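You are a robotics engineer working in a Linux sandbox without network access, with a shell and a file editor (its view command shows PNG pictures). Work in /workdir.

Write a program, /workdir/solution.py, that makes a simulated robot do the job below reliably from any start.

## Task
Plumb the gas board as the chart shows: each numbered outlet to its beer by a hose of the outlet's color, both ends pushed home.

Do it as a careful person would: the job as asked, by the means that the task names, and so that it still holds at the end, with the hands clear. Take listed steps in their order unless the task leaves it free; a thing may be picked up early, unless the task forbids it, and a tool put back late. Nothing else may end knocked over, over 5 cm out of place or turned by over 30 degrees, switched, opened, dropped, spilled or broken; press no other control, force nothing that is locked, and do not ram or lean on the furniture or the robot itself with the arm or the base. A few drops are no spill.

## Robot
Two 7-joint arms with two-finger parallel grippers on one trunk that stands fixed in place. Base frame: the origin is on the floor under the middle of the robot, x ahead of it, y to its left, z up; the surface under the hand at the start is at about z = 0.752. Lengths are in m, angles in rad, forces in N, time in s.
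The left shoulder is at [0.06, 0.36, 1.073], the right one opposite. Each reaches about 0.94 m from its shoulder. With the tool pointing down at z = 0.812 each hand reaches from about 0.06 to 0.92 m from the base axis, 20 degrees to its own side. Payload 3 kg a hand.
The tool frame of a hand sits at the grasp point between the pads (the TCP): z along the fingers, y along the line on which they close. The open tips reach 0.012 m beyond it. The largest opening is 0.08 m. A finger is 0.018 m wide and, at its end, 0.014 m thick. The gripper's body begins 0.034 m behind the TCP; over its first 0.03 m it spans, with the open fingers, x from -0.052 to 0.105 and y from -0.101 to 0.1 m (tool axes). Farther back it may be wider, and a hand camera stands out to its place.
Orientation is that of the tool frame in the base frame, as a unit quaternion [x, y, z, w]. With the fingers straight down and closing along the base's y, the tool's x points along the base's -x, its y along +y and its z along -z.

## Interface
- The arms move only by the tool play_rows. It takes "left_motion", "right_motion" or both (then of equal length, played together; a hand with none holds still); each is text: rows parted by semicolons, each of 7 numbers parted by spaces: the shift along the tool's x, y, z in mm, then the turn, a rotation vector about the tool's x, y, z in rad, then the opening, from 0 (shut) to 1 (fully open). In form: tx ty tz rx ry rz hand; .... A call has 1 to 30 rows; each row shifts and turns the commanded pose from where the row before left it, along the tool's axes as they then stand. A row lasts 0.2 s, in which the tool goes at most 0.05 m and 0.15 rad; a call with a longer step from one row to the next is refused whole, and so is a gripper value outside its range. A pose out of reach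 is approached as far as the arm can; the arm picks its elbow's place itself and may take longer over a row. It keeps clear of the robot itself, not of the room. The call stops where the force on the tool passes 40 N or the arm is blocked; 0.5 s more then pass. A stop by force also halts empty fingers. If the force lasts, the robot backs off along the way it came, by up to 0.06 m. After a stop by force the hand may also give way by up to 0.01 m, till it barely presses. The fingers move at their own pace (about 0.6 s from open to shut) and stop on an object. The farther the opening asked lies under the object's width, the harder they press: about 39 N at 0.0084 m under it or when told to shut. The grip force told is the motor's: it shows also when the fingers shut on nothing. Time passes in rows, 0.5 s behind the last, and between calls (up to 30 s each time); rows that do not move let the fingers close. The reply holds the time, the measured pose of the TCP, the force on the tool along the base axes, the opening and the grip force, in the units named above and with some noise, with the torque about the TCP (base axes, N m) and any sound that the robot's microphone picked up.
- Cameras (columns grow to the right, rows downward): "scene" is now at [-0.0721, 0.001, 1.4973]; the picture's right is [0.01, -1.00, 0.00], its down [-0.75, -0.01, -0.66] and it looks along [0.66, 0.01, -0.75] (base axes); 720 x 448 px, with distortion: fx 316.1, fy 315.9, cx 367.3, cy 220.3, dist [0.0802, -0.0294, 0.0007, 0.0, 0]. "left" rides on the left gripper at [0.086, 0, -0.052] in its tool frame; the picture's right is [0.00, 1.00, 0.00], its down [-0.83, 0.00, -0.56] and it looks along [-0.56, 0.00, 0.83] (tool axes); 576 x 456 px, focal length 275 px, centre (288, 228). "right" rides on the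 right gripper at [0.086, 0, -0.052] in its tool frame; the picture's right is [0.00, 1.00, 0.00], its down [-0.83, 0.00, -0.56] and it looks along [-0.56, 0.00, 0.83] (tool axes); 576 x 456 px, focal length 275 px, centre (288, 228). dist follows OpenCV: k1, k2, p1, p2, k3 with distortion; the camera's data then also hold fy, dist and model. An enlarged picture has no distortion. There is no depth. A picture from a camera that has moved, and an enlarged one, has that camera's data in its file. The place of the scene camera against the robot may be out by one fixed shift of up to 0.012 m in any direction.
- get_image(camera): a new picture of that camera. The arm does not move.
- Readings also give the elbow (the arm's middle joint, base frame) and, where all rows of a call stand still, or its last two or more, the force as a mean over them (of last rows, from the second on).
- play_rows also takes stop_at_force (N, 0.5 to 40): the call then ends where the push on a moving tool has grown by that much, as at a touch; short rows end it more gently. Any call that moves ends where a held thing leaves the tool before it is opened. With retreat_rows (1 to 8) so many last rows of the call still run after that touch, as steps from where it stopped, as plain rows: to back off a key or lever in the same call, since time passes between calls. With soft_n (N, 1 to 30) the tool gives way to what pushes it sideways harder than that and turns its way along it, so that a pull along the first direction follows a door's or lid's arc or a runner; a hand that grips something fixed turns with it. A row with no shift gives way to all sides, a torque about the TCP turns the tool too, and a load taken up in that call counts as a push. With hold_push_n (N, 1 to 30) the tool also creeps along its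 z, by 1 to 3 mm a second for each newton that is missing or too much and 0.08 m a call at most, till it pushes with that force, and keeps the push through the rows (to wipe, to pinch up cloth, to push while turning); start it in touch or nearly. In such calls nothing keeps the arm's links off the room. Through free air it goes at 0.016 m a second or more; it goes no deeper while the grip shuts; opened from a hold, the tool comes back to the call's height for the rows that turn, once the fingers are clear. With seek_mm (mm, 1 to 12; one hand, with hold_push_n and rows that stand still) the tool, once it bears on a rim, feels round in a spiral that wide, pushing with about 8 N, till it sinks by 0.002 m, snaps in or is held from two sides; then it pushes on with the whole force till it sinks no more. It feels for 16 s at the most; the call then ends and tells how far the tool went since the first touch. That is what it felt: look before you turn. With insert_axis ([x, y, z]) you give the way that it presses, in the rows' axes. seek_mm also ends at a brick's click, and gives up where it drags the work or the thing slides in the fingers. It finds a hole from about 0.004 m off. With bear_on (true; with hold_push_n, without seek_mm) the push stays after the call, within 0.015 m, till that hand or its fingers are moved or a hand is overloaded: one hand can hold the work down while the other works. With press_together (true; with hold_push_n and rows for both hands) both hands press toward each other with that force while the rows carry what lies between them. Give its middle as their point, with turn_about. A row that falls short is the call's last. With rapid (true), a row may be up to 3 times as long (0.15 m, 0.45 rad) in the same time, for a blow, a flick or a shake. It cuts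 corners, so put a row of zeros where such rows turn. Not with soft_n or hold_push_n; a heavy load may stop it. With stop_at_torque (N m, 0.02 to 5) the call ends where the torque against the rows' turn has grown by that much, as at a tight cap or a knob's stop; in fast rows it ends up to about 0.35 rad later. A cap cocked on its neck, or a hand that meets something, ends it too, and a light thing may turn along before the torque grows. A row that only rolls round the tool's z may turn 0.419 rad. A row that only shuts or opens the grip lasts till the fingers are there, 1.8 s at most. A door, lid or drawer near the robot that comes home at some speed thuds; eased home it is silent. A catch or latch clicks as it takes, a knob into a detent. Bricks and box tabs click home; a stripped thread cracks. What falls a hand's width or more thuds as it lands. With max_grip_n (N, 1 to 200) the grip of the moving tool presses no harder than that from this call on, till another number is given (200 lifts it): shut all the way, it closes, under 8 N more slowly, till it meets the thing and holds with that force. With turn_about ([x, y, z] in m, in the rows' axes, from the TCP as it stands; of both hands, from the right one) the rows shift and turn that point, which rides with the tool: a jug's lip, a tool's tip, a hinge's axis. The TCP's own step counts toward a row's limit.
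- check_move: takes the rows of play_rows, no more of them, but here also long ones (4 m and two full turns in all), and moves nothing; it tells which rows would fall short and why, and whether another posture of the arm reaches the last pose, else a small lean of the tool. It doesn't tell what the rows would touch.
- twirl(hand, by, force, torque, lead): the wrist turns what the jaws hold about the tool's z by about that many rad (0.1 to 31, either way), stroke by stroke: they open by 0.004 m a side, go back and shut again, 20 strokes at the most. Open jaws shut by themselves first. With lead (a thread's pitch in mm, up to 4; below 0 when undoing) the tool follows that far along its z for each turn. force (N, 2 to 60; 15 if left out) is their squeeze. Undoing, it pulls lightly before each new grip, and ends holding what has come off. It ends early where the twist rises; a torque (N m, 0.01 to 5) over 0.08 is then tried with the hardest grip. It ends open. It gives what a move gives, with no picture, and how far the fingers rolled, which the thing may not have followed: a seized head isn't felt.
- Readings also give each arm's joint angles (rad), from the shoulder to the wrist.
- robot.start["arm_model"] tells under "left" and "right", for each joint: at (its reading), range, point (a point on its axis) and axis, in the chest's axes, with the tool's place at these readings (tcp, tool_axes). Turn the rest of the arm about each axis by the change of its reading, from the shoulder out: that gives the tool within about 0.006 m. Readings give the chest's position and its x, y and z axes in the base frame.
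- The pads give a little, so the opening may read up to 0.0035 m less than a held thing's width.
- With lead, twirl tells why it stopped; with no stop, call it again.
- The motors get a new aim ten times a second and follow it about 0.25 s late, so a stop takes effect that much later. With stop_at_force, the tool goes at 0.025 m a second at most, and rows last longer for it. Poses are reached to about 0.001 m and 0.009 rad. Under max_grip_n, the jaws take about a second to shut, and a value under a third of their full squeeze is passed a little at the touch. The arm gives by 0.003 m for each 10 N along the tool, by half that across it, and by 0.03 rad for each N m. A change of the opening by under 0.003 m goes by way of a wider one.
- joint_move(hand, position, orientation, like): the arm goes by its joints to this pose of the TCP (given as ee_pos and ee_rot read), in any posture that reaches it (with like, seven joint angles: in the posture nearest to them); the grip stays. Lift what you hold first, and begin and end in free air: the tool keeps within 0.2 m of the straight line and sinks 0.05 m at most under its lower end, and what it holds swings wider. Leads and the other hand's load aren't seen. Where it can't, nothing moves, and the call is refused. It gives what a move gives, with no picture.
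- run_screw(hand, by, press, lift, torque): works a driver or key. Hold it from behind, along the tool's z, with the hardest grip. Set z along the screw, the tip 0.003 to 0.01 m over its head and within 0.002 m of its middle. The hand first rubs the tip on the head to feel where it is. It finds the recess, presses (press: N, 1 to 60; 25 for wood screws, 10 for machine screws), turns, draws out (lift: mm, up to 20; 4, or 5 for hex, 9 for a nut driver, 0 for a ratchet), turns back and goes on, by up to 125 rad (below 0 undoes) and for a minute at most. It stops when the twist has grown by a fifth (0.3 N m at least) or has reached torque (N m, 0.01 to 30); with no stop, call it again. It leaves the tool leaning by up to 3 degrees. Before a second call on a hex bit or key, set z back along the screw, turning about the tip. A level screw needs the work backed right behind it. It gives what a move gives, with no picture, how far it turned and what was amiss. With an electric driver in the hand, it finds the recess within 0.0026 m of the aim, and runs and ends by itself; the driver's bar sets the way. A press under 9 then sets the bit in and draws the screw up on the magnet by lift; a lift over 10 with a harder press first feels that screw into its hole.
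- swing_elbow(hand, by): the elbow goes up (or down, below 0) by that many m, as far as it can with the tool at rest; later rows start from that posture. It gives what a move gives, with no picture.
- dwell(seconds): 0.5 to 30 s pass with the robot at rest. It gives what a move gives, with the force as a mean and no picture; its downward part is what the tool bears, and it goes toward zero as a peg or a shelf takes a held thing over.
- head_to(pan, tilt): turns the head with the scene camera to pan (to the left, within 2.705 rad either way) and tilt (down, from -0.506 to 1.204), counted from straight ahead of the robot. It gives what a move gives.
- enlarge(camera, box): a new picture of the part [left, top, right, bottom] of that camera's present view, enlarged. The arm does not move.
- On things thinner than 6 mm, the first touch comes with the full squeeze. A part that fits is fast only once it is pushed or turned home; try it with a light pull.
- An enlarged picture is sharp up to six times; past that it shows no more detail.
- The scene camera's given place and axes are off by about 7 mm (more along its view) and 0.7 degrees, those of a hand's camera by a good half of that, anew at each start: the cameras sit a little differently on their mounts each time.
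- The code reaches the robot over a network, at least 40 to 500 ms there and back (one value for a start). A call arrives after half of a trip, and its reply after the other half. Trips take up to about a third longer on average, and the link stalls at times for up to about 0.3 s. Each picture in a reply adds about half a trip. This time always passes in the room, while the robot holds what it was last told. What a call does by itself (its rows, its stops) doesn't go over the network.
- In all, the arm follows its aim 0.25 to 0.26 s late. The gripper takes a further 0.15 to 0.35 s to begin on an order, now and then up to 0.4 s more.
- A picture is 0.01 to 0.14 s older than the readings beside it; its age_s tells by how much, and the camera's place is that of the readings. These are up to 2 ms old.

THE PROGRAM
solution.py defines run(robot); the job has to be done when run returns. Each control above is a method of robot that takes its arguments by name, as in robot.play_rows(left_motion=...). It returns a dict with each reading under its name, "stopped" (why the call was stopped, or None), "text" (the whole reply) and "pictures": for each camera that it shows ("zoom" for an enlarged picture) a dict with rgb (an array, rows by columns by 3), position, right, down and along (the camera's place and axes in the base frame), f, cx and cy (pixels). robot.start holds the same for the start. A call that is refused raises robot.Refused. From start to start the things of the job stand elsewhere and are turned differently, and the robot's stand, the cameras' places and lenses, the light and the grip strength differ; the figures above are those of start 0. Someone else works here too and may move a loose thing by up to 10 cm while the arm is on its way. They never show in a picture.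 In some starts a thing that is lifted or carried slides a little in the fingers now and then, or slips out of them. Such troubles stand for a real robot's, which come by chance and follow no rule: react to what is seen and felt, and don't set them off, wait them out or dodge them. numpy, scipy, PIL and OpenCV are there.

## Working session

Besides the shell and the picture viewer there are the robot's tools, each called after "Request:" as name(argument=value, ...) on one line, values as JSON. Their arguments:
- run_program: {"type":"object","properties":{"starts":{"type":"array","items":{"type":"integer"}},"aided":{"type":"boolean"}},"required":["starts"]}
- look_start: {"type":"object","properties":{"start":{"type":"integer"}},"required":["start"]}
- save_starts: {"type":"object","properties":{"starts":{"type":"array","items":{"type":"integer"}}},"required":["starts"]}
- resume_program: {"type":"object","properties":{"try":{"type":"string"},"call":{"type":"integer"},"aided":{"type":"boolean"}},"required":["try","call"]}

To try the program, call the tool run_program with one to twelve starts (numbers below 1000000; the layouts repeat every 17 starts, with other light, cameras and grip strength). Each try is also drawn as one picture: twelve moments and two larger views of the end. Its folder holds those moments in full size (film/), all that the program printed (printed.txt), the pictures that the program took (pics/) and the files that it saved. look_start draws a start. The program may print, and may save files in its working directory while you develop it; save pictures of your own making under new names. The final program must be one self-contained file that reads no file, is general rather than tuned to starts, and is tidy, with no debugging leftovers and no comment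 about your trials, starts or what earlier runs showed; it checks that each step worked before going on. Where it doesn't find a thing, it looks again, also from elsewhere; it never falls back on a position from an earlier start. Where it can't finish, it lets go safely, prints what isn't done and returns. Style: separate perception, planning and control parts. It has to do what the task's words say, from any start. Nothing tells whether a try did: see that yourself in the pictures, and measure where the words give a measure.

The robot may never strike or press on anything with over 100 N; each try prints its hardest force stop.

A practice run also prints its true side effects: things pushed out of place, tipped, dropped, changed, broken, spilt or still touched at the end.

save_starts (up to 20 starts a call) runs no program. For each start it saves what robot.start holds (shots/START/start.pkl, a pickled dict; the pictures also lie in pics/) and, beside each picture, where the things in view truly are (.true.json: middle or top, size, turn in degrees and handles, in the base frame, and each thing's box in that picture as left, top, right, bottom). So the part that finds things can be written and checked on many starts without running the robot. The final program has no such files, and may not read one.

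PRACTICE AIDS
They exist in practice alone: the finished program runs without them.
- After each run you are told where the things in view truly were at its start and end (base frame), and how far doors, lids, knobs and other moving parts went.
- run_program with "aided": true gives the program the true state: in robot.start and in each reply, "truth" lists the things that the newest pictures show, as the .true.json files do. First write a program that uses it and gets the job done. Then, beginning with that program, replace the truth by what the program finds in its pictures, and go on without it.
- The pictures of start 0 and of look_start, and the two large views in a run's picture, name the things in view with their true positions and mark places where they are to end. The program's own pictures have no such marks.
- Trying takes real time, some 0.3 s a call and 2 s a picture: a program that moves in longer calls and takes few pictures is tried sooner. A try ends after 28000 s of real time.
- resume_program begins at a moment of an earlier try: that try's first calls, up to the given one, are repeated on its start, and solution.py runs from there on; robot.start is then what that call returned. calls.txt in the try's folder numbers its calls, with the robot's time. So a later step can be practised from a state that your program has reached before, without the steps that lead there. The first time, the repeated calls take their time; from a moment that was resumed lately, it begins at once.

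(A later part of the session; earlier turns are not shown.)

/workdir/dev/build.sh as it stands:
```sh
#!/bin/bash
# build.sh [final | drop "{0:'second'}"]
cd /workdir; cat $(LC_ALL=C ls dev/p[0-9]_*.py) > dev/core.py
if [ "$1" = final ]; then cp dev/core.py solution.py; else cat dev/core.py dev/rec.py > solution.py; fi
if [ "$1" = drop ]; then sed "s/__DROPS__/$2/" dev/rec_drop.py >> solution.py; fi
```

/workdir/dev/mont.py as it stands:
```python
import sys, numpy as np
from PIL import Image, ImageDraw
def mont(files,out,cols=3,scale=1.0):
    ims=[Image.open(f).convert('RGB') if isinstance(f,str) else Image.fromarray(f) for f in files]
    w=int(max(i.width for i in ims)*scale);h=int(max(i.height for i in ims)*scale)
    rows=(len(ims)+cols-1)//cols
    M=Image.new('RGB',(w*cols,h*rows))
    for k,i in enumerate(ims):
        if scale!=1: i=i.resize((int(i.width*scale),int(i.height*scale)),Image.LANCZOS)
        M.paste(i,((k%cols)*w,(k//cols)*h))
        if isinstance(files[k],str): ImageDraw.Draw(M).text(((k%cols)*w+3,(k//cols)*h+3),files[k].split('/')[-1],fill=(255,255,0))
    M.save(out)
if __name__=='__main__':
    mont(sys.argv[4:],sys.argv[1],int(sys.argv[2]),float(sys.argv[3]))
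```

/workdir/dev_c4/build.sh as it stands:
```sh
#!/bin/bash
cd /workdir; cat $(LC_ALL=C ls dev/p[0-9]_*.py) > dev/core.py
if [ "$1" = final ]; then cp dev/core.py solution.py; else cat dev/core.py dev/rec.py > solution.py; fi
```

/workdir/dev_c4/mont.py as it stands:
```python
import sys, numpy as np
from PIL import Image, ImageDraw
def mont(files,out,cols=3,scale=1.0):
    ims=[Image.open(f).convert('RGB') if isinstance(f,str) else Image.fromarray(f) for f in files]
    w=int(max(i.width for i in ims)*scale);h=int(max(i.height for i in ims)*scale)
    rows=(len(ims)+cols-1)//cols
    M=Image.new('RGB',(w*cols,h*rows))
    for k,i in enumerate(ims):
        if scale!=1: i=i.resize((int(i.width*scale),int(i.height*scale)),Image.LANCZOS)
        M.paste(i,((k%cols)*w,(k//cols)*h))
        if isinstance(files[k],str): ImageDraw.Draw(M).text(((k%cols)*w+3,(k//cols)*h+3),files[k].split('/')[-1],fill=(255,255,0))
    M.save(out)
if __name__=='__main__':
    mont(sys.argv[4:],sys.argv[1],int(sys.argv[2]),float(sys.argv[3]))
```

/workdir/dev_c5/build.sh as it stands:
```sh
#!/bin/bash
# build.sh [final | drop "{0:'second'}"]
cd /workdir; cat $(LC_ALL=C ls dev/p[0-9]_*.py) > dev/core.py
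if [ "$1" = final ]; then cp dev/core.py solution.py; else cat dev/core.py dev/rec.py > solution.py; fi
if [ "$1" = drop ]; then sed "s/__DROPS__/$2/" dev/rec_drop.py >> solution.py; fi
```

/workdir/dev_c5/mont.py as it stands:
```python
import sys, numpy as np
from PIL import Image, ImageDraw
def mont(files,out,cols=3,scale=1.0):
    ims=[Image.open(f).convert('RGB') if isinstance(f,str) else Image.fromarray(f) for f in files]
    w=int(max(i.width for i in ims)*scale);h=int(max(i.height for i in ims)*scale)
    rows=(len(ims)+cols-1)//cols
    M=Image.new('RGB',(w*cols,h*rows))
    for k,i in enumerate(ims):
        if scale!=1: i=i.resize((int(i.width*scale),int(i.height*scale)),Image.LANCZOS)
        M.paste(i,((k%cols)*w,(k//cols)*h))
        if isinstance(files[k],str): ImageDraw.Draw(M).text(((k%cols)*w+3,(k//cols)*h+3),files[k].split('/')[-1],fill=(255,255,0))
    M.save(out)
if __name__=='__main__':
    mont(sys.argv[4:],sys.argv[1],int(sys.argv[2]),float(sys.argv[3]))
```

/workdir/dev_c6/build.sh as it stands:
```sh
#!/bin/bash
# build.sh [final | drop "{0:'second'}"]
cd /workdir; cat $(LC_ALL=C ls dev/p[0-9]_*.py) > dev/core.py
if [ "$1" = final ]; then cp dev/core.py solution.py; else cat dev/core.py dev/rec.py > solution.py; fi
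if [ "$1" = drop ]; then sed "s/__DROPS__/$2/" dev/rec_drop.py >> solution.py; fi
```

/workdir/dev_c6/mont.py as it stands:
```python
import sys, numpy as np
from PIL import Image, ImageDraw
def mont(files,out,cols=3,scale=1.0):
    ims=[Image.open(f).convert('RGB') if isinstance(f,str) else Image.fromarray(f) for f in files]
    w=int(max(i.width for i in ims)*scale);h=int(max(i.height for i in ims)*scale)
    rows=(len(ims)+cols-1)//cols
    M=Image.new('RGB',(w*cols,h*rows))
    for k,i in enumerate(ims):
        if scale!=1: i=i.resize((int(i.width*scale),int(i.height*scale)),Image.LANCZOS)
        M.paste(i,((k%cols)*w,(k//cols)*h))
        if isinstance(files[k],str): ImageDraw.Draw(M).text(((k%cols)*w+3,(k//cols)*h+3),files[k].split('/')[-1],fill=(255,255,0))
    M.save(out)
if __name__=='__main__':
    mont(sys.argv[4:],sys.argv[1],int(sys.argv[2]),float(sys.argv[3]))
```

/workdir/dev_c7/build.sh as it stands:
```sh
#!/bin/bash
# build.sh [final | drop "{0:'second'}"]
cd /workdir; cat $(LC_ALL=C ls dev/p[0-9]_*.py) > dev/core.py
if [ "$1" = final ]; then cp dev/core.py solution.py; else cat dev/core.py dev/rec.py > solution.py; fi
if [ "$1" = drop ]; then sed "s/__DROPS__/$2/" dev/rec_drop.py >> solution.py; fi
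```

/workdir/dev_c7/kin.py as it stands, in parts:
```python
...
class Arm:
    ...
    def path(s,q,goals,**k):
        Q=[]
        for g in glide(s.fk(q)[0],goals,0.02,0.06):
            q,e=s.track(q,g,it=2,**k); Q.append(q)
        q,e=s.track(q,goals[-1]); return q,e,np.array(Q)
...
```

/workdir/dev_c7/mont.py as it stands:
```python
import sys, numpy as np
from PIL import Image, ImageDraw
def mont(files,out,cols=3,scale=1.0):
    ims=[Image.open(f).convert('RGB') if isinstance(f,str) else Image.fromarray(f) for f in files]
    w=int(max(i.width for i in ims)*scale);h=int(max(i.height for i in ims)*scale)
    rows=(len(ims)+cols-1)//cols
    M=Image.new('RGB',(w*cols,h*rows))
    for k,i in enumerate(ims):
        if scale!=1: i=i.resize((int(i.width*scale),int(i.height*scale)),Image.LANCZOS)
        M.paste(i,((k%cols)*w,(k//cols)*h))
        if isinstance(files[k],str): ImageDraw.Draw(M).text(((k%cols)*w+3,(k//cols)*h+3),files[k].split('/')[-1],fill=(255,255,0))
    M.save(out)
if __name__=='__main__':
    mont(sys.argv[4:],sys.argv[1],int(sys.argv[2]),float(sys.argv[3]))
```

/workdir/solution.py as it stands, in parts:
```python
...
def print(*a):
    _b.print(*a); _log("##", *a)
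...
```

```bash
cd /workdir && bash dev/build.sh final && cp -r dev dev_c8 && python3 tmp/lint.py; python3 -c "
import ast,sys
s=open('solution.py').read(); ast.parse(s); print(len(s.splitlines()), 'lines'); 
import re
print([l for l in s.splitlines() if re.search(r'open\(|pickle|truth|TODO|debug',l)])
import random
random.seed(11)
nums=[]
for lay in range(17):
    n=random.randrange(1000,999000); n+= (lay-n)%17; nums.append(n)
random.shuffle(nums); print(nums,[n%17 for n in nums])
"
```

```text
unused globals ['run']
unused methods []
unused attrs set()
1861 lines
[]
[499883, 897592, 194645, 200135, 843961, 616923, 661486, 537775, 489283, 475354, 533519, 908804, 587964, 970109, 474783, 899490, 820170] [15, 9, 12, 11, 13, 10, 16, 14, 6, 0, 8, 1, 2, 4, 7, 3, 5]
```

Request:
run_program(starts=[499883,897592,194645,200135,843961,616923,661486,537775,489283,475354,533519,908804], aided=false)

```text
start 499883: the program ran to its end; ended at 716 s after 418 calls; force stops 0; side effects: none; picture: runs/024_start499883/film.png
truly, at the start (base frame, m): red gas hose middle [0.521, 0.354, 0.744]; red hose plug middle [0.466, 0.275, 0.748], turned 166.0 degrees; red hose plug middle [0.532, 0.258, 0.748], turned 165.0 degrees; red gas hose middle [0.635, -0.344, 0.744]; red hose plug middle [0.582, -0.264, 0.748], turned 13.0 degrees; red hose plug middle [0.648, -0.249, 0.748], turned 13.0 degrees; red gas hose middle [0.694, 0.396, 0.744]; red hose plug middle [0.71, 0.302, 0.748], turned -150.0 degrees; red hose plug middle [0.768, 0.336, 0.748], turned -150.0 degrees; red gas hose middle [0.738, -0.344, 0.744]; red hose plug middle [0.696, -0.258, 0.748], turned 5.0 degrees; red hose plug middle [0.764, -0.252, 0.748], turned 5.0 degrees;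 blue gas hose middle [0.604, 0.371, 0.744]; blue hose plug middle [0.572, 0.28, 0.748], turned -178.0 degrees; blue hose plug middle [0.64, 0.282, 0.748], turned -178.0 degrees; blue gas hose middle [0.488, -0.317, 0.744]
truly, at the end (base frame, m): red gas hose middle [0.706, 0.005, 0.78]; red hose plug middle [0.72, 0.135, 0.782], turned 0.0 degrees; red hose plug middle [0.632, -0.095, 0.782], turned 180.0 degrees; red gas hose middle [0.736, 0.029, 0.786]; red hose plug middle [0.72, -0.095, 0.782], turned 180.0 degrees; red hose plug middle [0.676, 0.135, 0.782], turned 0.0 degrees; red gas hose middle [0.627, 0.02, 0.786]; red hose plug middle [0.588, 0.135, 0.782], turned 0.0 degrees; red hose plug middle [0.588, -0.095, 0.782], turned 180.0 degrees; red gas hose middle [0.588, 0.004, 0.782]; red hose plug middle [0.5, -0.095, 0.782], turned 179.0 degrees; red hose plug middle [0.632, 0.135, 0.782], turned 0.0 degrees; blue gas hose middle [0.559, 0.029, 0.78]; blue hose plug middle [0.5, 0.135, 0.782], turned 1.0 degrees; blue hose plug middle [0.544, -0.095, 0.782], turned 180.0 degrees; blue gas hose middle [0.631, 0.036, 0.776]
All lines are plumbed as the chart shows.

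start 897592: the program ran to its end; ended at 679 s after 429 calls; force stops 0; side effects: none; picture: runs/024_start897592/film.png
truly, at the start (base frame, m): red gas hose middle [0.506, 0.257, 0.744]; red hose plug middle [0.512, 0.162, 0.748], turned -156.0 degrees; red hose plug middle [0.574, 0.19, 0.748], turned -156.0 degrees; red gas hose middle [0.701, -0.478, 0.744]; red hose plug middle [0.631, -0.411, 0.748], turned 25.0 degrees; red hose plug middle [0.693, -0.382, 0.748], turned 26.0 degrees; red gas hose middle [0.795, 0.254, 0.744]; red hose plug middle [0.77, 0.162, 0.748], turned -174.0 degrees; red hose plug middle [0.838, 0.168, 0.748], turned -175.0 degrees; red gas hose middle [0.821, -0.423, 0.744]; red hose plug middle [0.772, -0.341, 0.748], turned 10.0 degrees; red hose plug middle [0.838, -0.328, 0.748], turned 11.0 degrees; blue gas hose middle [0.674, 0.304, 0.744]; blue hose plug middle [0.652, 0.211, 0.748], turned -173.0 degrees; blue hose plug middle [0.719, 0.22, 0.748], turned -173.0 degrees; blue gas hose middle [0.489, -0.443, 0.744]
truly, at the end (base frame, m): red gas hose middle [0.756, -0.094, 0.788]; red hose plug middle [0.77, 0.035, 0.782], turned 0.0 degrees; red hose plug middle [0.682, -0.195, 0.782], turned 179.0 degrees; red gas hose middle [0.784, -0.071, 0.783]; red hose plug middle [0.77, -0.195, 0.782], turned 180.0 degrees; red hose plug middle [0.726, 0.035, 0.782], turned 0.0 degrees; red gas hose middle [0.678, -0.08, 0.787]; red hose plug middle [0.638, 0.035, 0.782], turned 1.0 degrees; red hose plug middle [0.638, -0.195, 0.782], turned 180.0 degrees; red gas hose middle [0.638, -0.096, 0.782]; red hose plug middle [0.55, -0.195, 0.782], turned 180.0 degrees; red hose plug middle [0.682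, 0.035, 0.782], turned 0.0 degrees; blue gas hose middle [0.609, -0.071, 0.78]; blue hose plug middle [0.55, 0.035, 0.782], turned 0.0 degrees; blue hose plug middle [0.594, -0.195, 0.782], turned 180.0 degrees; blue gas hose middle [0.682, -0.064, 0.775]
All lines are plumbed as the chart shows.

start 194645: the program ran to its end; ended at 649 s after 428 calls; force stops 0; side effects: none; picture: runs/024_start194645/film.png
truly, at the start (base frame, m): red gas hose middle [0.47, 0.306, 0.744]; red hose plug middle [0.451, 0.212, 0.748], turned -170.0 degrees; red hose plug middle [0.518, 0.224, 0.748], turned -170.0 degrees; red gas hose middle [0.609, -0.373, 0.744]; red hose plug middle [0.583, -0.28, 0.748], turned -5.0 degrees; red hose plug middle [0.651, -0.287, 0.748], turned -5.0 degrees; red gas hose middle [0.722, 0.358, 0.744]; red hose plug middle [0.688, 0.269, 0.748], turned 180.0 degrees; red hose plug middle [0.756, 0.269, 0.748], turned 180.0 degrees; red gas hose middle [0.793, -0.344, 0.744]; red hose plug middle [0.733, -0.27, 0.748], turned 18.0 degrees; red hose plug middle [0.797, -0.249, 0.748], turned 18.0 degrees; blue gas hose middle [0.582, 0.317, 0.744]; blue hose plug middle [0.563, 0.223, 0.748], turned -170.0 degrees; blue hose plug middle [0.63, 0.234, 0.748], turned -171.0 degrees; blue gas hose middle [0.47, -0.367, 0.744]
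truly, at the end (base frame, m): red gas hose middle [0.706, -0.044, 0.779]; red hose plug middle [0.72, 0.086, 0.782], turned 0.0 degrees; red hose plug middle [0.632, -0.145, 0.782], turned 180.0 degrees; red gas hose middle [0.736, -0.021, 0.788]; red hose plug middle [0.72, -0.145, 0.782], turned 180.0 degrees; red hose plug middle [0.676, 0.086, 0.782], turned 1.0 degrees; red gas hose middle [0.586, -0.044, 0.789]; red hose plug middle [0.632, 0.086, 0.782], turned 0.0 degrees; red hose plug middle [0.5, -0.145, 0.782], turned 180.0 degrees; red gas hose middle [0.627, -0.03, 0.78]; red hose plug middle [0.588, -0.145, 0.782], turned 180.0 degrees; red hose plug middle [0.588, 0.085, 0.783], turned 1.0 degrees; blue gas hose middle [0.527, -0.028, 0.804]; blue hose plug middle [0.544, -0.145, 0.782], turned -1.0 degrees; blue hose plug middle [0.5, 0.086, 0.782], turned 0.0 degrees; blue gas hose middle [0.631, -0.014, 0.776]
All lines are plumbed as the chart shows.

start 200135: the program ran to its end; ended at 657 s after 438 calls; force stops 0; side effects: none; picture: runs/024_start200135/film.png
truly, at the start (base frame, m): red gas hose middle [0.503, 0.465, 0.744]; red hose plug middle [0.458, 0.381, 0.748], turned 173.0 degrees; red hose plug middle [0.526, 0.372, 0.748], turned 173.0 degrees; red gas hose middle [0.601, -0.329, 0.744]; red hose plug middle [0.573, -0.238, 0.748], turned -4.0 degrees; red hose plug middle [0.641, -0.242, 0.748], turned -4.0 degrees; red gas hose middle [0.759, 0.401, 0.744]; red hose plug middle [0.698, 0.328, 0.748], turned 161.0 degrees; red hose plug middle [0.762, 0.306, 0.748], turned 161.0 degrees; red gas hose middle [0.716, -0.338, 0.744]; red hose plug middle [0.701, -0.244, 0.748], turned -11.0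 degrees; red hose plug middle [0.767, -0.257, 0.748], turned -11.0 degrees; blue gas hose middle [0.599, 0.439, 0.744]; blue hose plug middle [0.582, 0.345, 0.748], turned -169.0 degrees; blue hose plug middle [0.649, 0.357, 0.748], turned -170.0 degrees; blue gas hose middle [0.489, -0.337, 0.744]
truly, at the end (base frame, m): red gas hose middle [0.706, 0.056, 0.775]; red hose plug middle [0.72, 0.185, 0.782], turned 0.0 degrees; red hose plug middle [0.632, -0.045, 0.782], turned 180.0 degrees; red gas hose middle [0.735, 0.079, 0.783]; red hose plug middle [0.72, -0.045, 0.782], turned 180.0 degrees; red hose plug middle [0.676, 0.185, 0.782], turned 0.0 degrees; red gas hose middle [0.587, 0.055, 0.783]; red hose plug middle [0.632, 0.185, 0.782], turned 0.0 degrees; red hose plug middle [0.5, -0.045, 0.782], turned 180.0 degrees; red gas hose middle [0.593, 0.069, 0.809]; red hose plug middle [0.588, 0.186, 0.782], turned 180.0 degrees; red hose plug middle [0.588, -0.045, 0.782], turned -180.0 degrees; blue gas hose middle [0.559, 0.079, 0.783]; blue hose plug middle [0.5, 0.185, 0.782], turned 1.0 degrees; blue hose plug middle [0.544, -0.045, 0.782], turned -180.0 degrees; blue gas hose middle [0.632, 0.086, 0.778]
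All lines are plumbed as the chart shows.

start 843961: the program ran to its end; ended at 713 s after 440 calls; force stops 0; side effects: none; picture: runs/024_start843961/film.png
truly, at the start (base frame, m): red gas hose middle [0.493, 0.409, 0.744]; red hose plug middle [0.446, 0.325, 0.748], turned 171.0 degrees; red hose plug middle [0.513, 0.315, 0.748], turned 171.0 degrees; red gas hose middle [0.587, -0.272, 0.744]; red hose plug middle [0.574, -0.177, 0.748], turned -13.0 degrees; red hose plug middle [0.64, -0.192, 0.748], turned -13.0 degrees; red gas hose middle [0.818, 0.437, 0.744]; red hose plug middle [0.744, 0.377, 0.748], turned 150.0 degrees; red hose plug middle [0.803, 0.343, 0.748], turned 150.0 degrees; red gas hose middle [0.802, -0.259, 0.744]; red hose plug middle [0.743, -0.183, 0.748], turned 16.0 degrees; red hose plug middle [0.809, -0.163, 0.748], turned 17.0 degrees; blue gas hose middle [0.571, 0.463, 0.744]; blue hose plug middle [0.574, 0.368, 0.748], turned -157.0 degrees; blue hose plug middle [0.637, 0.394, 0.748], turned -157.0 degrees; blue gas hose middle [0.471, -0.332, 0.744]
truly, at the end (base frame, m): red gas hose middle [0.706, 0.055, 0.78]; red hose plug middle [0.72, 0.185, 0.782], turned 0.0 degrees; red hose plug middle [0.632, -0.045, 0.782], turned 180.0 degrees; red gas hose middle [0.703, 0.07, 0.807]; red hose plug middle [0.676, 0.185, 0.782], turned -180.0 degrees; red hose plug middle [0.72, -0.045, 0.782], turned -180.0 degrees; red gas hose middle [0.587, 0.055, 0.784]; red hose plug middle [0.632, 0.185, 0.782], turned 0.0 degrees; red hose plug middle [0.5, -0.045, 0.782], turned 180.0 degrees; red gas hose middle [0.627, 0.07, 0.782]; red hose plug middle [0.588, -0.045, 0.782], turned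 180.0 degrees; red hose plug middle [0.588, 0.185, 0.782], turned 0.0 degrees; blue gas hose middle [0.559, 0.079, 0.783]; blue hose plug middle [0.5, 0.185, 0.782], turned 1.0 degrees; blue hose plug middle [0.544, -0.045, 0.782], turned -180.0 degrees; blue gas hose middle [0.632, 0.086, 0.776]
All lines are plumbed as the chart shows.

start 616923: the program ran to its end; ended at 764 s after 489 calls; force stops 0; side effects: none; picture: runs/024_start616923/film.png
truly, at the start (base frame, m): red gas hose middle [0.472, 0.258, 0.744]; red hose plug middle [0.469, 0.162, 0.748], turned -161.0 degrees; red hose plug middle [0.533, 0.184, 0.748], turned -161.0 degrees; red gas hose middle [0.651, -0.469, 0.744]; red hose plug middle [0.586, -0.399, 0.748], turned 22.0 degrees; red hose plug middle [0.649, -0.373, 0.748], turned 22.0 degrees; red gas hose middle [0.732, 0.283, 0.744]; red hose plug middle [0.683, 0.201, 0.748], turned 170.0 degrees; red hose plug middle [0.75, 0.189, 0.748], turned 170.0 degrees; red gas hose middle [0.825, -0.445, 0.744]; red hose plug middle [0.752, -0.383, 0.748], turned 29.0 degrees; red hose plug middle [0.811, -0.35, 0.748], turned 29.0 degrees; blue gas hose middle [0.61, 0.281, 0.744]; blue hose plug middle [0.576, 0.192, 0.748], turned -180.0 degrees; blue hose plug middle [0.644, 0.192, 0.748], turned 180.0 degrees; blue gas hose middle [0.501, -0.491, 0.744]
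truly, at the end (base frame, m): red gas hose middle [0.706, -0.094, 0.787]; red hose plug middle [0.72, 0.036, 0.782], turned 0.0 degrees; red hose plug middle [0.632, -0.195, 0.782], turned 179.0 degrees; red gas hose middle [0.734, -0.071, 0.782]; red hose plug middle [0.72, -0.195, 0.782], turned 180.0 degrees; red hose plug middle [0.676, 0.036, 0.782], turned 0.0 degrees; red gas hose middle [0.586, -0.094, 0.792]; red hose plug middle [0.632, 0.035, 0.782], turned 0.0 degrees; red hose plug middle [0.5, -0.195, 0.782], turned 179.0 degrees; red gas hose middle [0.627, -0.08, 0.788]; red hose plug middle [0.588, -0.195, 0.782], turned 180.0 degrees; red hose plug middle [0.588, 0.035, 0.782], turned 1.0 degrees; blue gas hose middle [0.559, -0.07, 0.78]; blue hose plug middle [0.5, 0.036, 0.782], turned 0.0 degrees; blue hose plug middle [0.544, -0.195, 0.782], turned 180.0 degrees; blue gas hose middle [0.632, -0.064, 0.779]
Setback: the plug has slid in the fingers
Setback: the hanging plug wasn't taken well
All lines are plumbed as the chart shows.

start 661486: the program ran to its end; ended at 890 s after 464 calls; force stops 0; side effects: none; picture: runs/024_start661486/film.png
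truly, at the start (base frame, m): red gas hose middle [0.547, 0.282, 0.744]; red hose plug middle [0.508, 0.195, 0.748], turned 177.0 degrees; red hose plug middle [0.576, 0.191, 0.748], turned 177.0 degrees; red gas hose middle [0.579, -0.34, 0.751]; red hose plug middle [0.658, -0.323, 0.75], turned 119.0 degrees; red hose plug middle [0.666, -0.346, 0.755], turned 70.0 degrees; red gas hose middle [0.78, 0.279, 0.747]; red hose plug middle [0.836, 0.21, 0.748], turned -121.0 degrees; red hose plug middle [0.851, 0.227, 0.748], turned -146.0 degrees; red gas hose middle [0.782, -0.454, 0.744]; red hose plug middle [0.761, -0.36, 0.748], turned -8.0 degrees; red hose plug middle [0.828, -0.37, 0.748], turned -8.0 degrees; blue gas hose middle [0.699, 0.31, 0.744]; blue hose plug middle [0.635, 0.239, 0.748], turned 158.0 degrees; blue hose plug middle [0.695, 0.215, 0.748], turned 156.0 degrees; blue gas hose middle [0.592, -0.358, 0.748]
truly, at the end (base frame, m): red gas hose middle [0.756, -0.094, 0.779]; red hose plug middle [0.77, 0.036, 0.782], turned 0.0 degrees; red hose plug middle [0.682, -0.195, 0.782], turned 180.0 degrees; red gas hose middle [0.678, -0.08, 0.784]; red hose plug middle [0.638, -0.195, 0.782], turned 180.0 degrees; red hose plug middle [0.638, 0.036, 0.782], turned 0.0 degrees; red gas hose middle [0.619, -0.082, 0.798]; red hose plug middle [0.682, 0.036, 0.782], turned -1.0 degrees; red hose plug middle [0.55, -0.195, 0.782], turned -1.0 degrees; red gas hose middle [0.785, -0.072, 0.788]; red hose plug middle [0.77, -0.195, 0.782], turned 180.0 degrees; red hose plug middle [0.726, 0.036, 0.782], turned 1.0 degrees; blue gas hose middle [0.681, -0.064, 0.779]; blue hose plug middle [0.594, 0.036, 0.782], turned 0.0 degrees; blue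 hose plug middle [0.726, -0.195, 0.782], turned -180.0 degrees; blue gas hose middle [0.608, -0.071, 0.78]
All lines are plumbed as the chart shows.

start 537775: the program ran to its end; ended at 862 s after 441 calls; force stops 0; side effects: none; picture: runs/024_start537775/film.png
truly, at the start (base frame, m): red gas hose middle [0.513, 0.322, 0.744]; red hose plug middle [0.466, 0.239, 0.748], turned 172.0 degrees; red hose plug middle [0.533, 0.229, 0.748], turned 171.0 degrees; red gas hose middle [0.568, -0.422, 0.744]; red hose plug middle [0.592, -0.329, 0.748], turned -35.0 degrees; red hose plug middle [0.647, -0.368, 0.748], turned -35.0 degrees; red gas hose middle [0.808, 0.346, 0.744]; red hose plug middle [0.766, 0.26, 0.748], turned 174.0 degrees; red hose plug middle [0.833, 0.254, 0.748], turned 174.0 degrees; red gas hose middle [0.702, -0.426, 0.744]; red hose plug middle [0.711, -0.331, 0.748], turned -26.0 degrees; red hose plug middle [0.772, -0.361, 0.748], turned -26.0 degrees; blue gas hose middle [0.642, 0.376, 0.744]; blue hose plug middle [0.609, 0.287, 0.748], turned -180.0 degrees; blue hose plug middle [0.677, 0.287, 0.748], turned 180.0 degrees; blue gas hose middle [0.495, -0.375, 0.744]
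truly, at the end (base frame, m): red gas hose middle [0.706, -0.044, 0.773]; red hose plug middle [0.72, 0.086, 0.782], turned 1.0 degrees; red hose plug middle [0.632, -0.145, 0.782], turned 180.0 degrees; red gas hose middle [0.588, -0.046, 0.783]; red hose plug middle [0.5, -0.145, 0.782], turned 179.0 degrees; red hose plug middle [0.632, 0.086, 0.782], turned 0.0 degrees; red gas hose middle [0.734, -0.019, 0.785]; red hose plug middle [0.676, 0.086, 0.782], turned 0.0 degrees; red hose plug middle [0.72, -0.145, 0.782], turned -180.0 degrees; red gas hose middle [0.627, -0.03, 0.78]; red hose plug middle [0.588, -0.145, 0.782], turned 180.0 degrees; red hose plug middle [0.588, 0.086, 0.782], turned 0.0 degrees; blue gas hose middle [0.559, -0.021, 0.78]; blue hose plug middle [0.5, 0.086, 0.782], turned 0.0 degrees; blue hose plug middle [0.544, -0.145, 0.782], turned 180.0 degrees; blue gas hose middle [0.631, -0.014, 0.776]
Setback: the hanging plug wasn't taken well
All lines are plumbed as the chart shows.

start 489283: the program ran to its end; ended at 686 s after 449 calls; force stops 0; side effects: none; picture: runs/024_start489283/film.png
truly, at the start (base frame, m): red gas hose middle [0.54, 0.332, 0.744]; red hose plug middle [0.518, 0.239, 0.748], turned -172.0 degrees; red hose plug middle [0.585, 0.248, 0.748], turned -172.0 degrees; red gas hose middle [0.688, -0.452, 0.746]; red hose plug middle [0.632, -0.375, 0.748], turned 16.0 degrees; red hose plug middle [0.691, -0.359, 0.749], turned 19.0 degrees; red gas hose middle [0.847, 0.255, 0.744]; red hose plug middle [0.822, 0.163, 0.748], turned -175.0 degrees; red hose plug middle [0.889, 0.17, 0.748], turned -175.0 degrees; red gas hose middle [0.757, -0.437, 0.748]; red hose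 plug middle [0.742, -0.344, 0.748], turned -12.0 degrees; red hose plug middle [0.804, -0.354, 0.748], turned -9.0 degrees; blue gas hose middle [0.655, 0.32, 0.744]; blue hose plug middle [0.637, 0.226, 0.748], turned -170.0 degrees; blue hose plug middle [0.704, 0.238, 0.748], turned -170.0 degrees; blue gas hose middle [0.508, -0.466, 0.744]
truly, at the end (base frame, m): red gas hose middle [0.756, -0.095, 0.78]; red hose plug middle [0.77, 0.035, 0.782], turned 0.0 degrees; red hose plug middle [0.682, -0.195, 0.782], turned 180.0 degrees; red gas hose middle [0.638, -0.096, 0.782]; red hose plug middle [0.55, -0.195, 0.782], turned 180.0 degrees; red hose plug middle [0.682, 0.035, 0.782], turned 1.0 degrees; red gas hose middle [0.784, -0.07, 0.786]; red hose plug middle [0.726, 0.035, 0.782], turned 1.0 degrees; red hose plug middle [0.77, -0.195, 0.782], turned 180.0 degrees; red gas hose middle [0.642, -0.08, 0.807]; red hose plug middle [0.638, -0.195, 0.782], turned 180.0 degrees; red hose plug middle [0.638, 0.035, 0.782], turned -180.0 degrees; blue gas hose middle [0.609, -0.071, 0.78]; blue hose plug middle [0.55, 0.035, 0.782], turned 1.0 degrees; blue hose plug middle [0.594, -0.195, 0.782], turned -180.0 degrees; blue gas hose middle [0.682, -0.064, 0.776]
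All lines are plumbed as the chart shows.

start 475354: the program ran to its end; ended at 702 s after 442 calls; force stops 0; side effects: none; picture: runs/024_start475354/film.png
truly, at the start (base frame, m): red gas hose middle [0.488, 0.344, 0.744]; red hose plug middle [0.469, 0.25, 0.748], turned -170.0 degrees; red hose plug middle [0.536, 0.261, 0.748], turned -171.0 degrees; red gas hose middle [0.619, -0.427, 0.744]; red hose plug middle [0.587, -0.337, 0.748], turned -1.0 degrees; red hose plug middle [0.655, -0.339, 0.748], turned -1.0 degrees; red gas hose middle [0.736, 0.317, 0.744]; red hose plug middle [0.721, 0.223, 0.748], turned -169.0 degrees; red hose plug middle [0.787, 0.236, 0.748], turned -169.0 degrees; red gas hose middle [0.721, -0.366, 0.744]; red hose plug middle [0.73, -0.271, 0.748], turned -26.0 degrees; red hose plug middle [0.791, -0.301, 0.748], turned -26.0 degrees; blue gas hose middle [0.64, 0.359, 0.744]; blue hose plug middle [0.593, 0.276, 0.748], turned 171.0 degrees; blue hose plug middle [0.66, 0.266, 0.748], turned 171.0 degrees; blue gas hose middle [0.462, -0.396, 0.744]
truly, at the end (base frame, m): red gas hose middle [0.706, -0.044, 0.775]; red hose plug middle [0.72, 0.086, 0.782], turned 0.0 degrees; red hose plug middle [0.632, -0.145, 0.782], turned 179.0 degrees; red gas hose middle [0.734, -0.021, 0.79]; red hose plug middle [0.72, -0.145, 0.782], turned 180.0 degrees; red hose plug middle [0.676, 0.086, 0.782], turned 1.0 degrees; red gas hose middle [0.587, -0.044, 0.791]; red hose plug middle [0.632, 0.086, 0.782], turned 0.0 degrees; red hose plug middle [0.5, -0.145, 0.782], turned 180.0 degrees; red gas hose middle [0.627, -0.03, 0.788]; red hose plug middle [0.588, -0.145, 0.782], turned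 180.0 degrees; red hose plug middle [0.588, 0.086, 0.782], turned 0.0 degrees; blue gas hose middle [0.559, -0.02, 0.785]; blue hose plug middle [0.5, 0.086, 0.782], turned 0.0 degrees; blue hose plug middle [0.544, -0.145, 0.782], turned 180.0 degrees; blue gas hose middle [0.632, -0.014, 0.781]
All lines are plumbed as the chart shows.

start 533519: the program ran to its end; ended at 711 s after 445 calls; force stops 0; side effects: none; picture: runs/024_start533519/film.png
truly, at the start (base frame, m): red gas hose middle [0.566, 0.303, 0.746]; red hose plug middle [0.536, 0.213, 0.749], turned -177.0 degrees; red hose plug middle [0.602, 0.213, 0.748], turned -178.0 degrees; red gas hose middle [0.586, -0.525, 0.744]; red hose plug middle [0.586, -0.433, 0.748], turned -22.0 degrees; red hose plug middle [0.644, -0.448, 0.748], turned -18.0 degrees; red gas hose middle [0.746, 0.255, 0.744]; red hose plug middle [0.699, 0.171, 0.748], turned 171.0 degrees; red hose plug middle [0.766, 0.161, 0.748], turned 171.0 degrees; red gas hose middle [0.76, -0.494, 0.744]; red hose plug middle [0.722, -0.406, 0.748], turned 2.0 degrees; red hose plug middle [0.79, -0.404, 0.748], turned 2.0 degrees; blue gas hose middle [0.528, 0.229, 0.744]; blue hose plug middle [0.508, 0.135, 0.748], turned -171.0 degrees; blue hose plug middle [0.575, 0.146, 0.748], turned -172.0 degrees; blue gas hose middle [0.558, -0.521, 0.75]
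truly, at the end (base frame, m): red gas hose middle [0.586, -0.146, 0.78]; red hose plug middle [0.5, -0.245, 0.782], turned -1.0 degrees; red hose plug middle [0.632, -0.015, 0.782], turned 180.0 degrees; red gas hose middle [0.68, -0.133, 0.805]; red hose plug middle [0.72, -0.015, 0.782], turned 180.0 degrees; red hose plug middle [0.632, -0.245, 0.782], turned 180.0 degrees; red gas hose middle [0.626, -0.128, 0.791]; red hose plug middle [0.588, -0.015, 0.782], turned 1.0 degrees; red hose plug middle [0.588, -0.245, 0.782], turned 180.0 degrees; red gas hose middle [0.733, -0.121, 0.792]; red hose plug middle [0.72, -0.245, 0.782], turned 180.0 degrees; red hose plug middle [0.676, -0.015, 0.782], turned 1.0 degrees; blue gas hose middle [0.559, -0.121, 0.784]; blue hose plug middle [0.5, -0.015, 0.782], turned 1.0 degrees; blue hose plug middle [0.544, -0.245, 0.782], turned 180.0 degrees; blue gas hose middle [0.632, -0.114, 0.779]
All lines are plumbed as the chart shows.

start 908804: the program ran to its end; ended at 722 s after 426 calls; force stops 0; side effects: none; picture: runs/024_start908804/film.png
truly, at the start (base frame, m): red gas hose middle [0.442, 0.23, 0.744]; red hose plug middle [0.451, 0.135, 0.748], turned -154.0 degrees; red hose plug middle [0.512, 0.165, 0.748], turned -154.0 degrees; red gas hose middle [0.609, -0.52, 0.744]; red hose plug middle [0.575, -0.429, 0.748], turned 1.0 degrees; red hose plug middle [0.643, -0.433, 0.748], turned 1.0 degrees; red gas hose middle [0.884, 0.202, 0.744]; red hose plug middle [0.801, 0.154, 0.748], turned 141.0 degrees; red hose plug middle [0.854, 0.112, 0.748], turned 141.0 degrees; red gas hose middle [0.759, -0.466, 0.744]; red hose plug middle [0.733, -0.374, 0.748], turned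 -5.0 degrees; red hose plug middle [0.801, -0.38, 0.748], turned -5.0 degrees; blue gas hose middle [0.599, 0.271, 0.744]; blue hose plug middle [0.559, 0.184, 0.748], turned 176.0 degrees; blue hose plug middle [0.627, 0.179, 0.748], turned 176.0 degrees; blue gas hose middle [0.519, -0.518, 0.744]
truly, at the end (base frame, m): red gas hose middle [0.679, -0.131, 0.802]; red hose plug middle [0.632, -0.245, 0.782], turned 0.0 degrees; red hose plug middle [0.719, -0.014, 0.782], turned -2.0 degrees; red gas hose middle [0.734, -0.121, 0.788]; red hose plug middle [0.72, -0.245, 0.782], turned -180.0 degrees; red hose plug middle [0.676, -0.014, 0.782], turned 1.0 degrees; red gas hose middle [0.627, -0.129, 0.79]; red hose plug middle [0.588, -0.014, 0.782], turned 1.0 degrees; red hose plug middle [0.588, -0.245, 0.782], turned -180.0 degrees; red gas hose middle [0.587, -0.146, 0.786]; red hose plug middle [0.5, -0.245, 0.782], turned 180.0 degrees; red hose plug middle [0.632, -0.014, 0.782], turned 0.0 degrees; blue gas hose middle [0.559, -0.121, 0.783]; blue hose plug middle [0.5, -0.014, 0.782], turned 0.0 degrees; blue hose plug middle [0.544, -0.245, 0.782], turned -180.0 degrees; blue gas hose middle [0.632, -0.114, 0.777]
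All lines are plumbed as the chart shows.
```

View /workdir/runs/024_start616923/film.png

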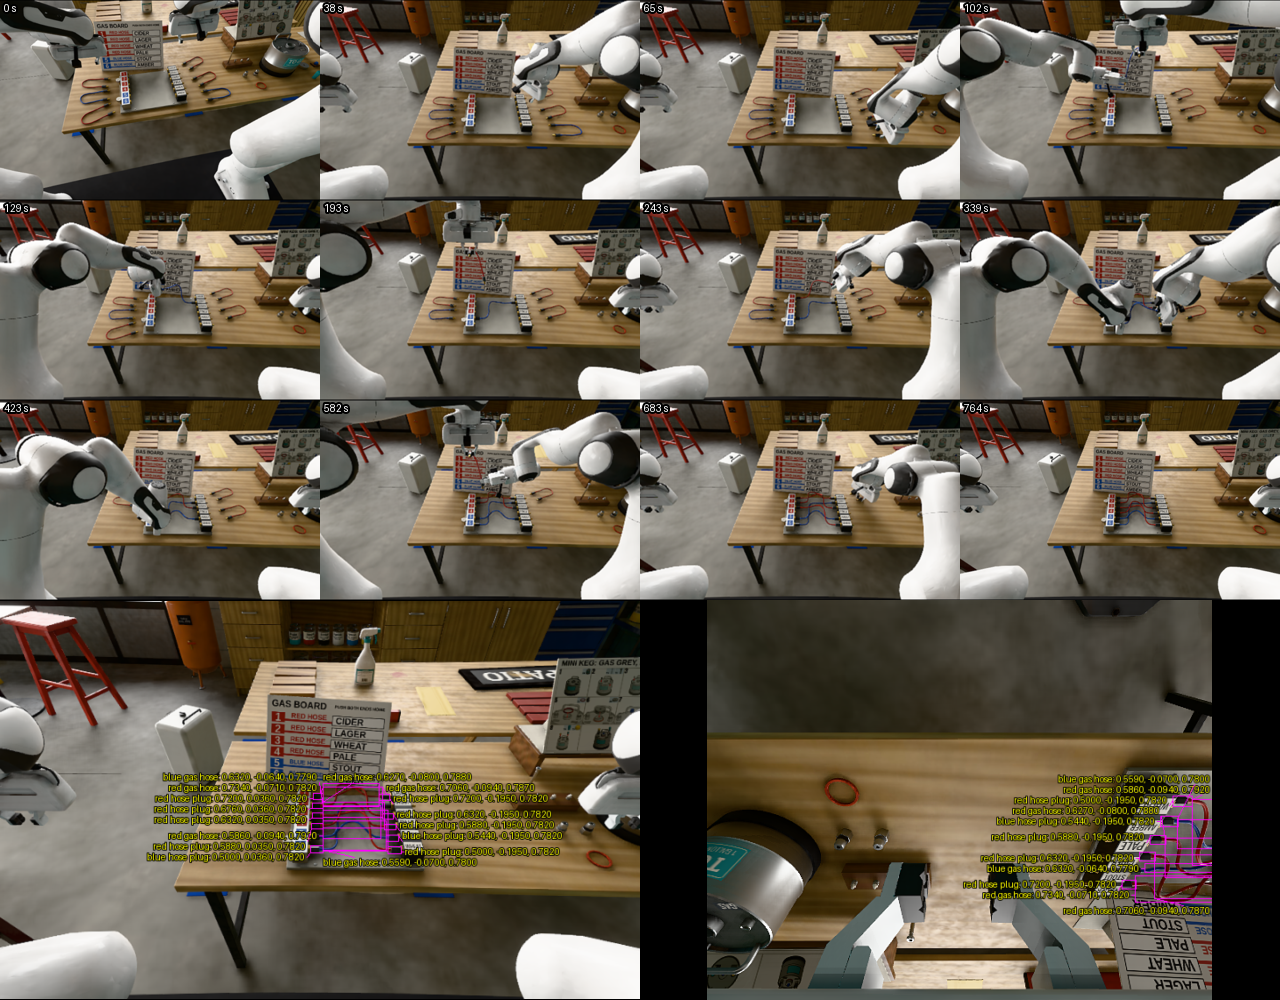

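```bash
cd /workdir && cat > tmp/ends.py <<'EOF'
import sys,glob,re,os; sys.path.insert(0,'/workdir/dev')
import cv2, numpy as np
from mont import mont
ims=[]
for d in sorted(glob.glob(f'/workdir/runs/{sys.argv[1]}_start*')):
    z=sorted(glob.glob(d+'/pics/*_zoom.png'),key=lambda p:int(os.path.basename(p).split('_')[0]))[-1]
    im=cv2.imread(z)[...,::-1].copy(); cv2.putText(im,d.split('_start')[1],(4,18),0,0.7,(255,255,0),2); ims.append(im)
mont(ims,'/workdir/tmp/m.png',3,0.85)
EOF
python3 tmp/ends.py 024
```

```text
(no output)
```

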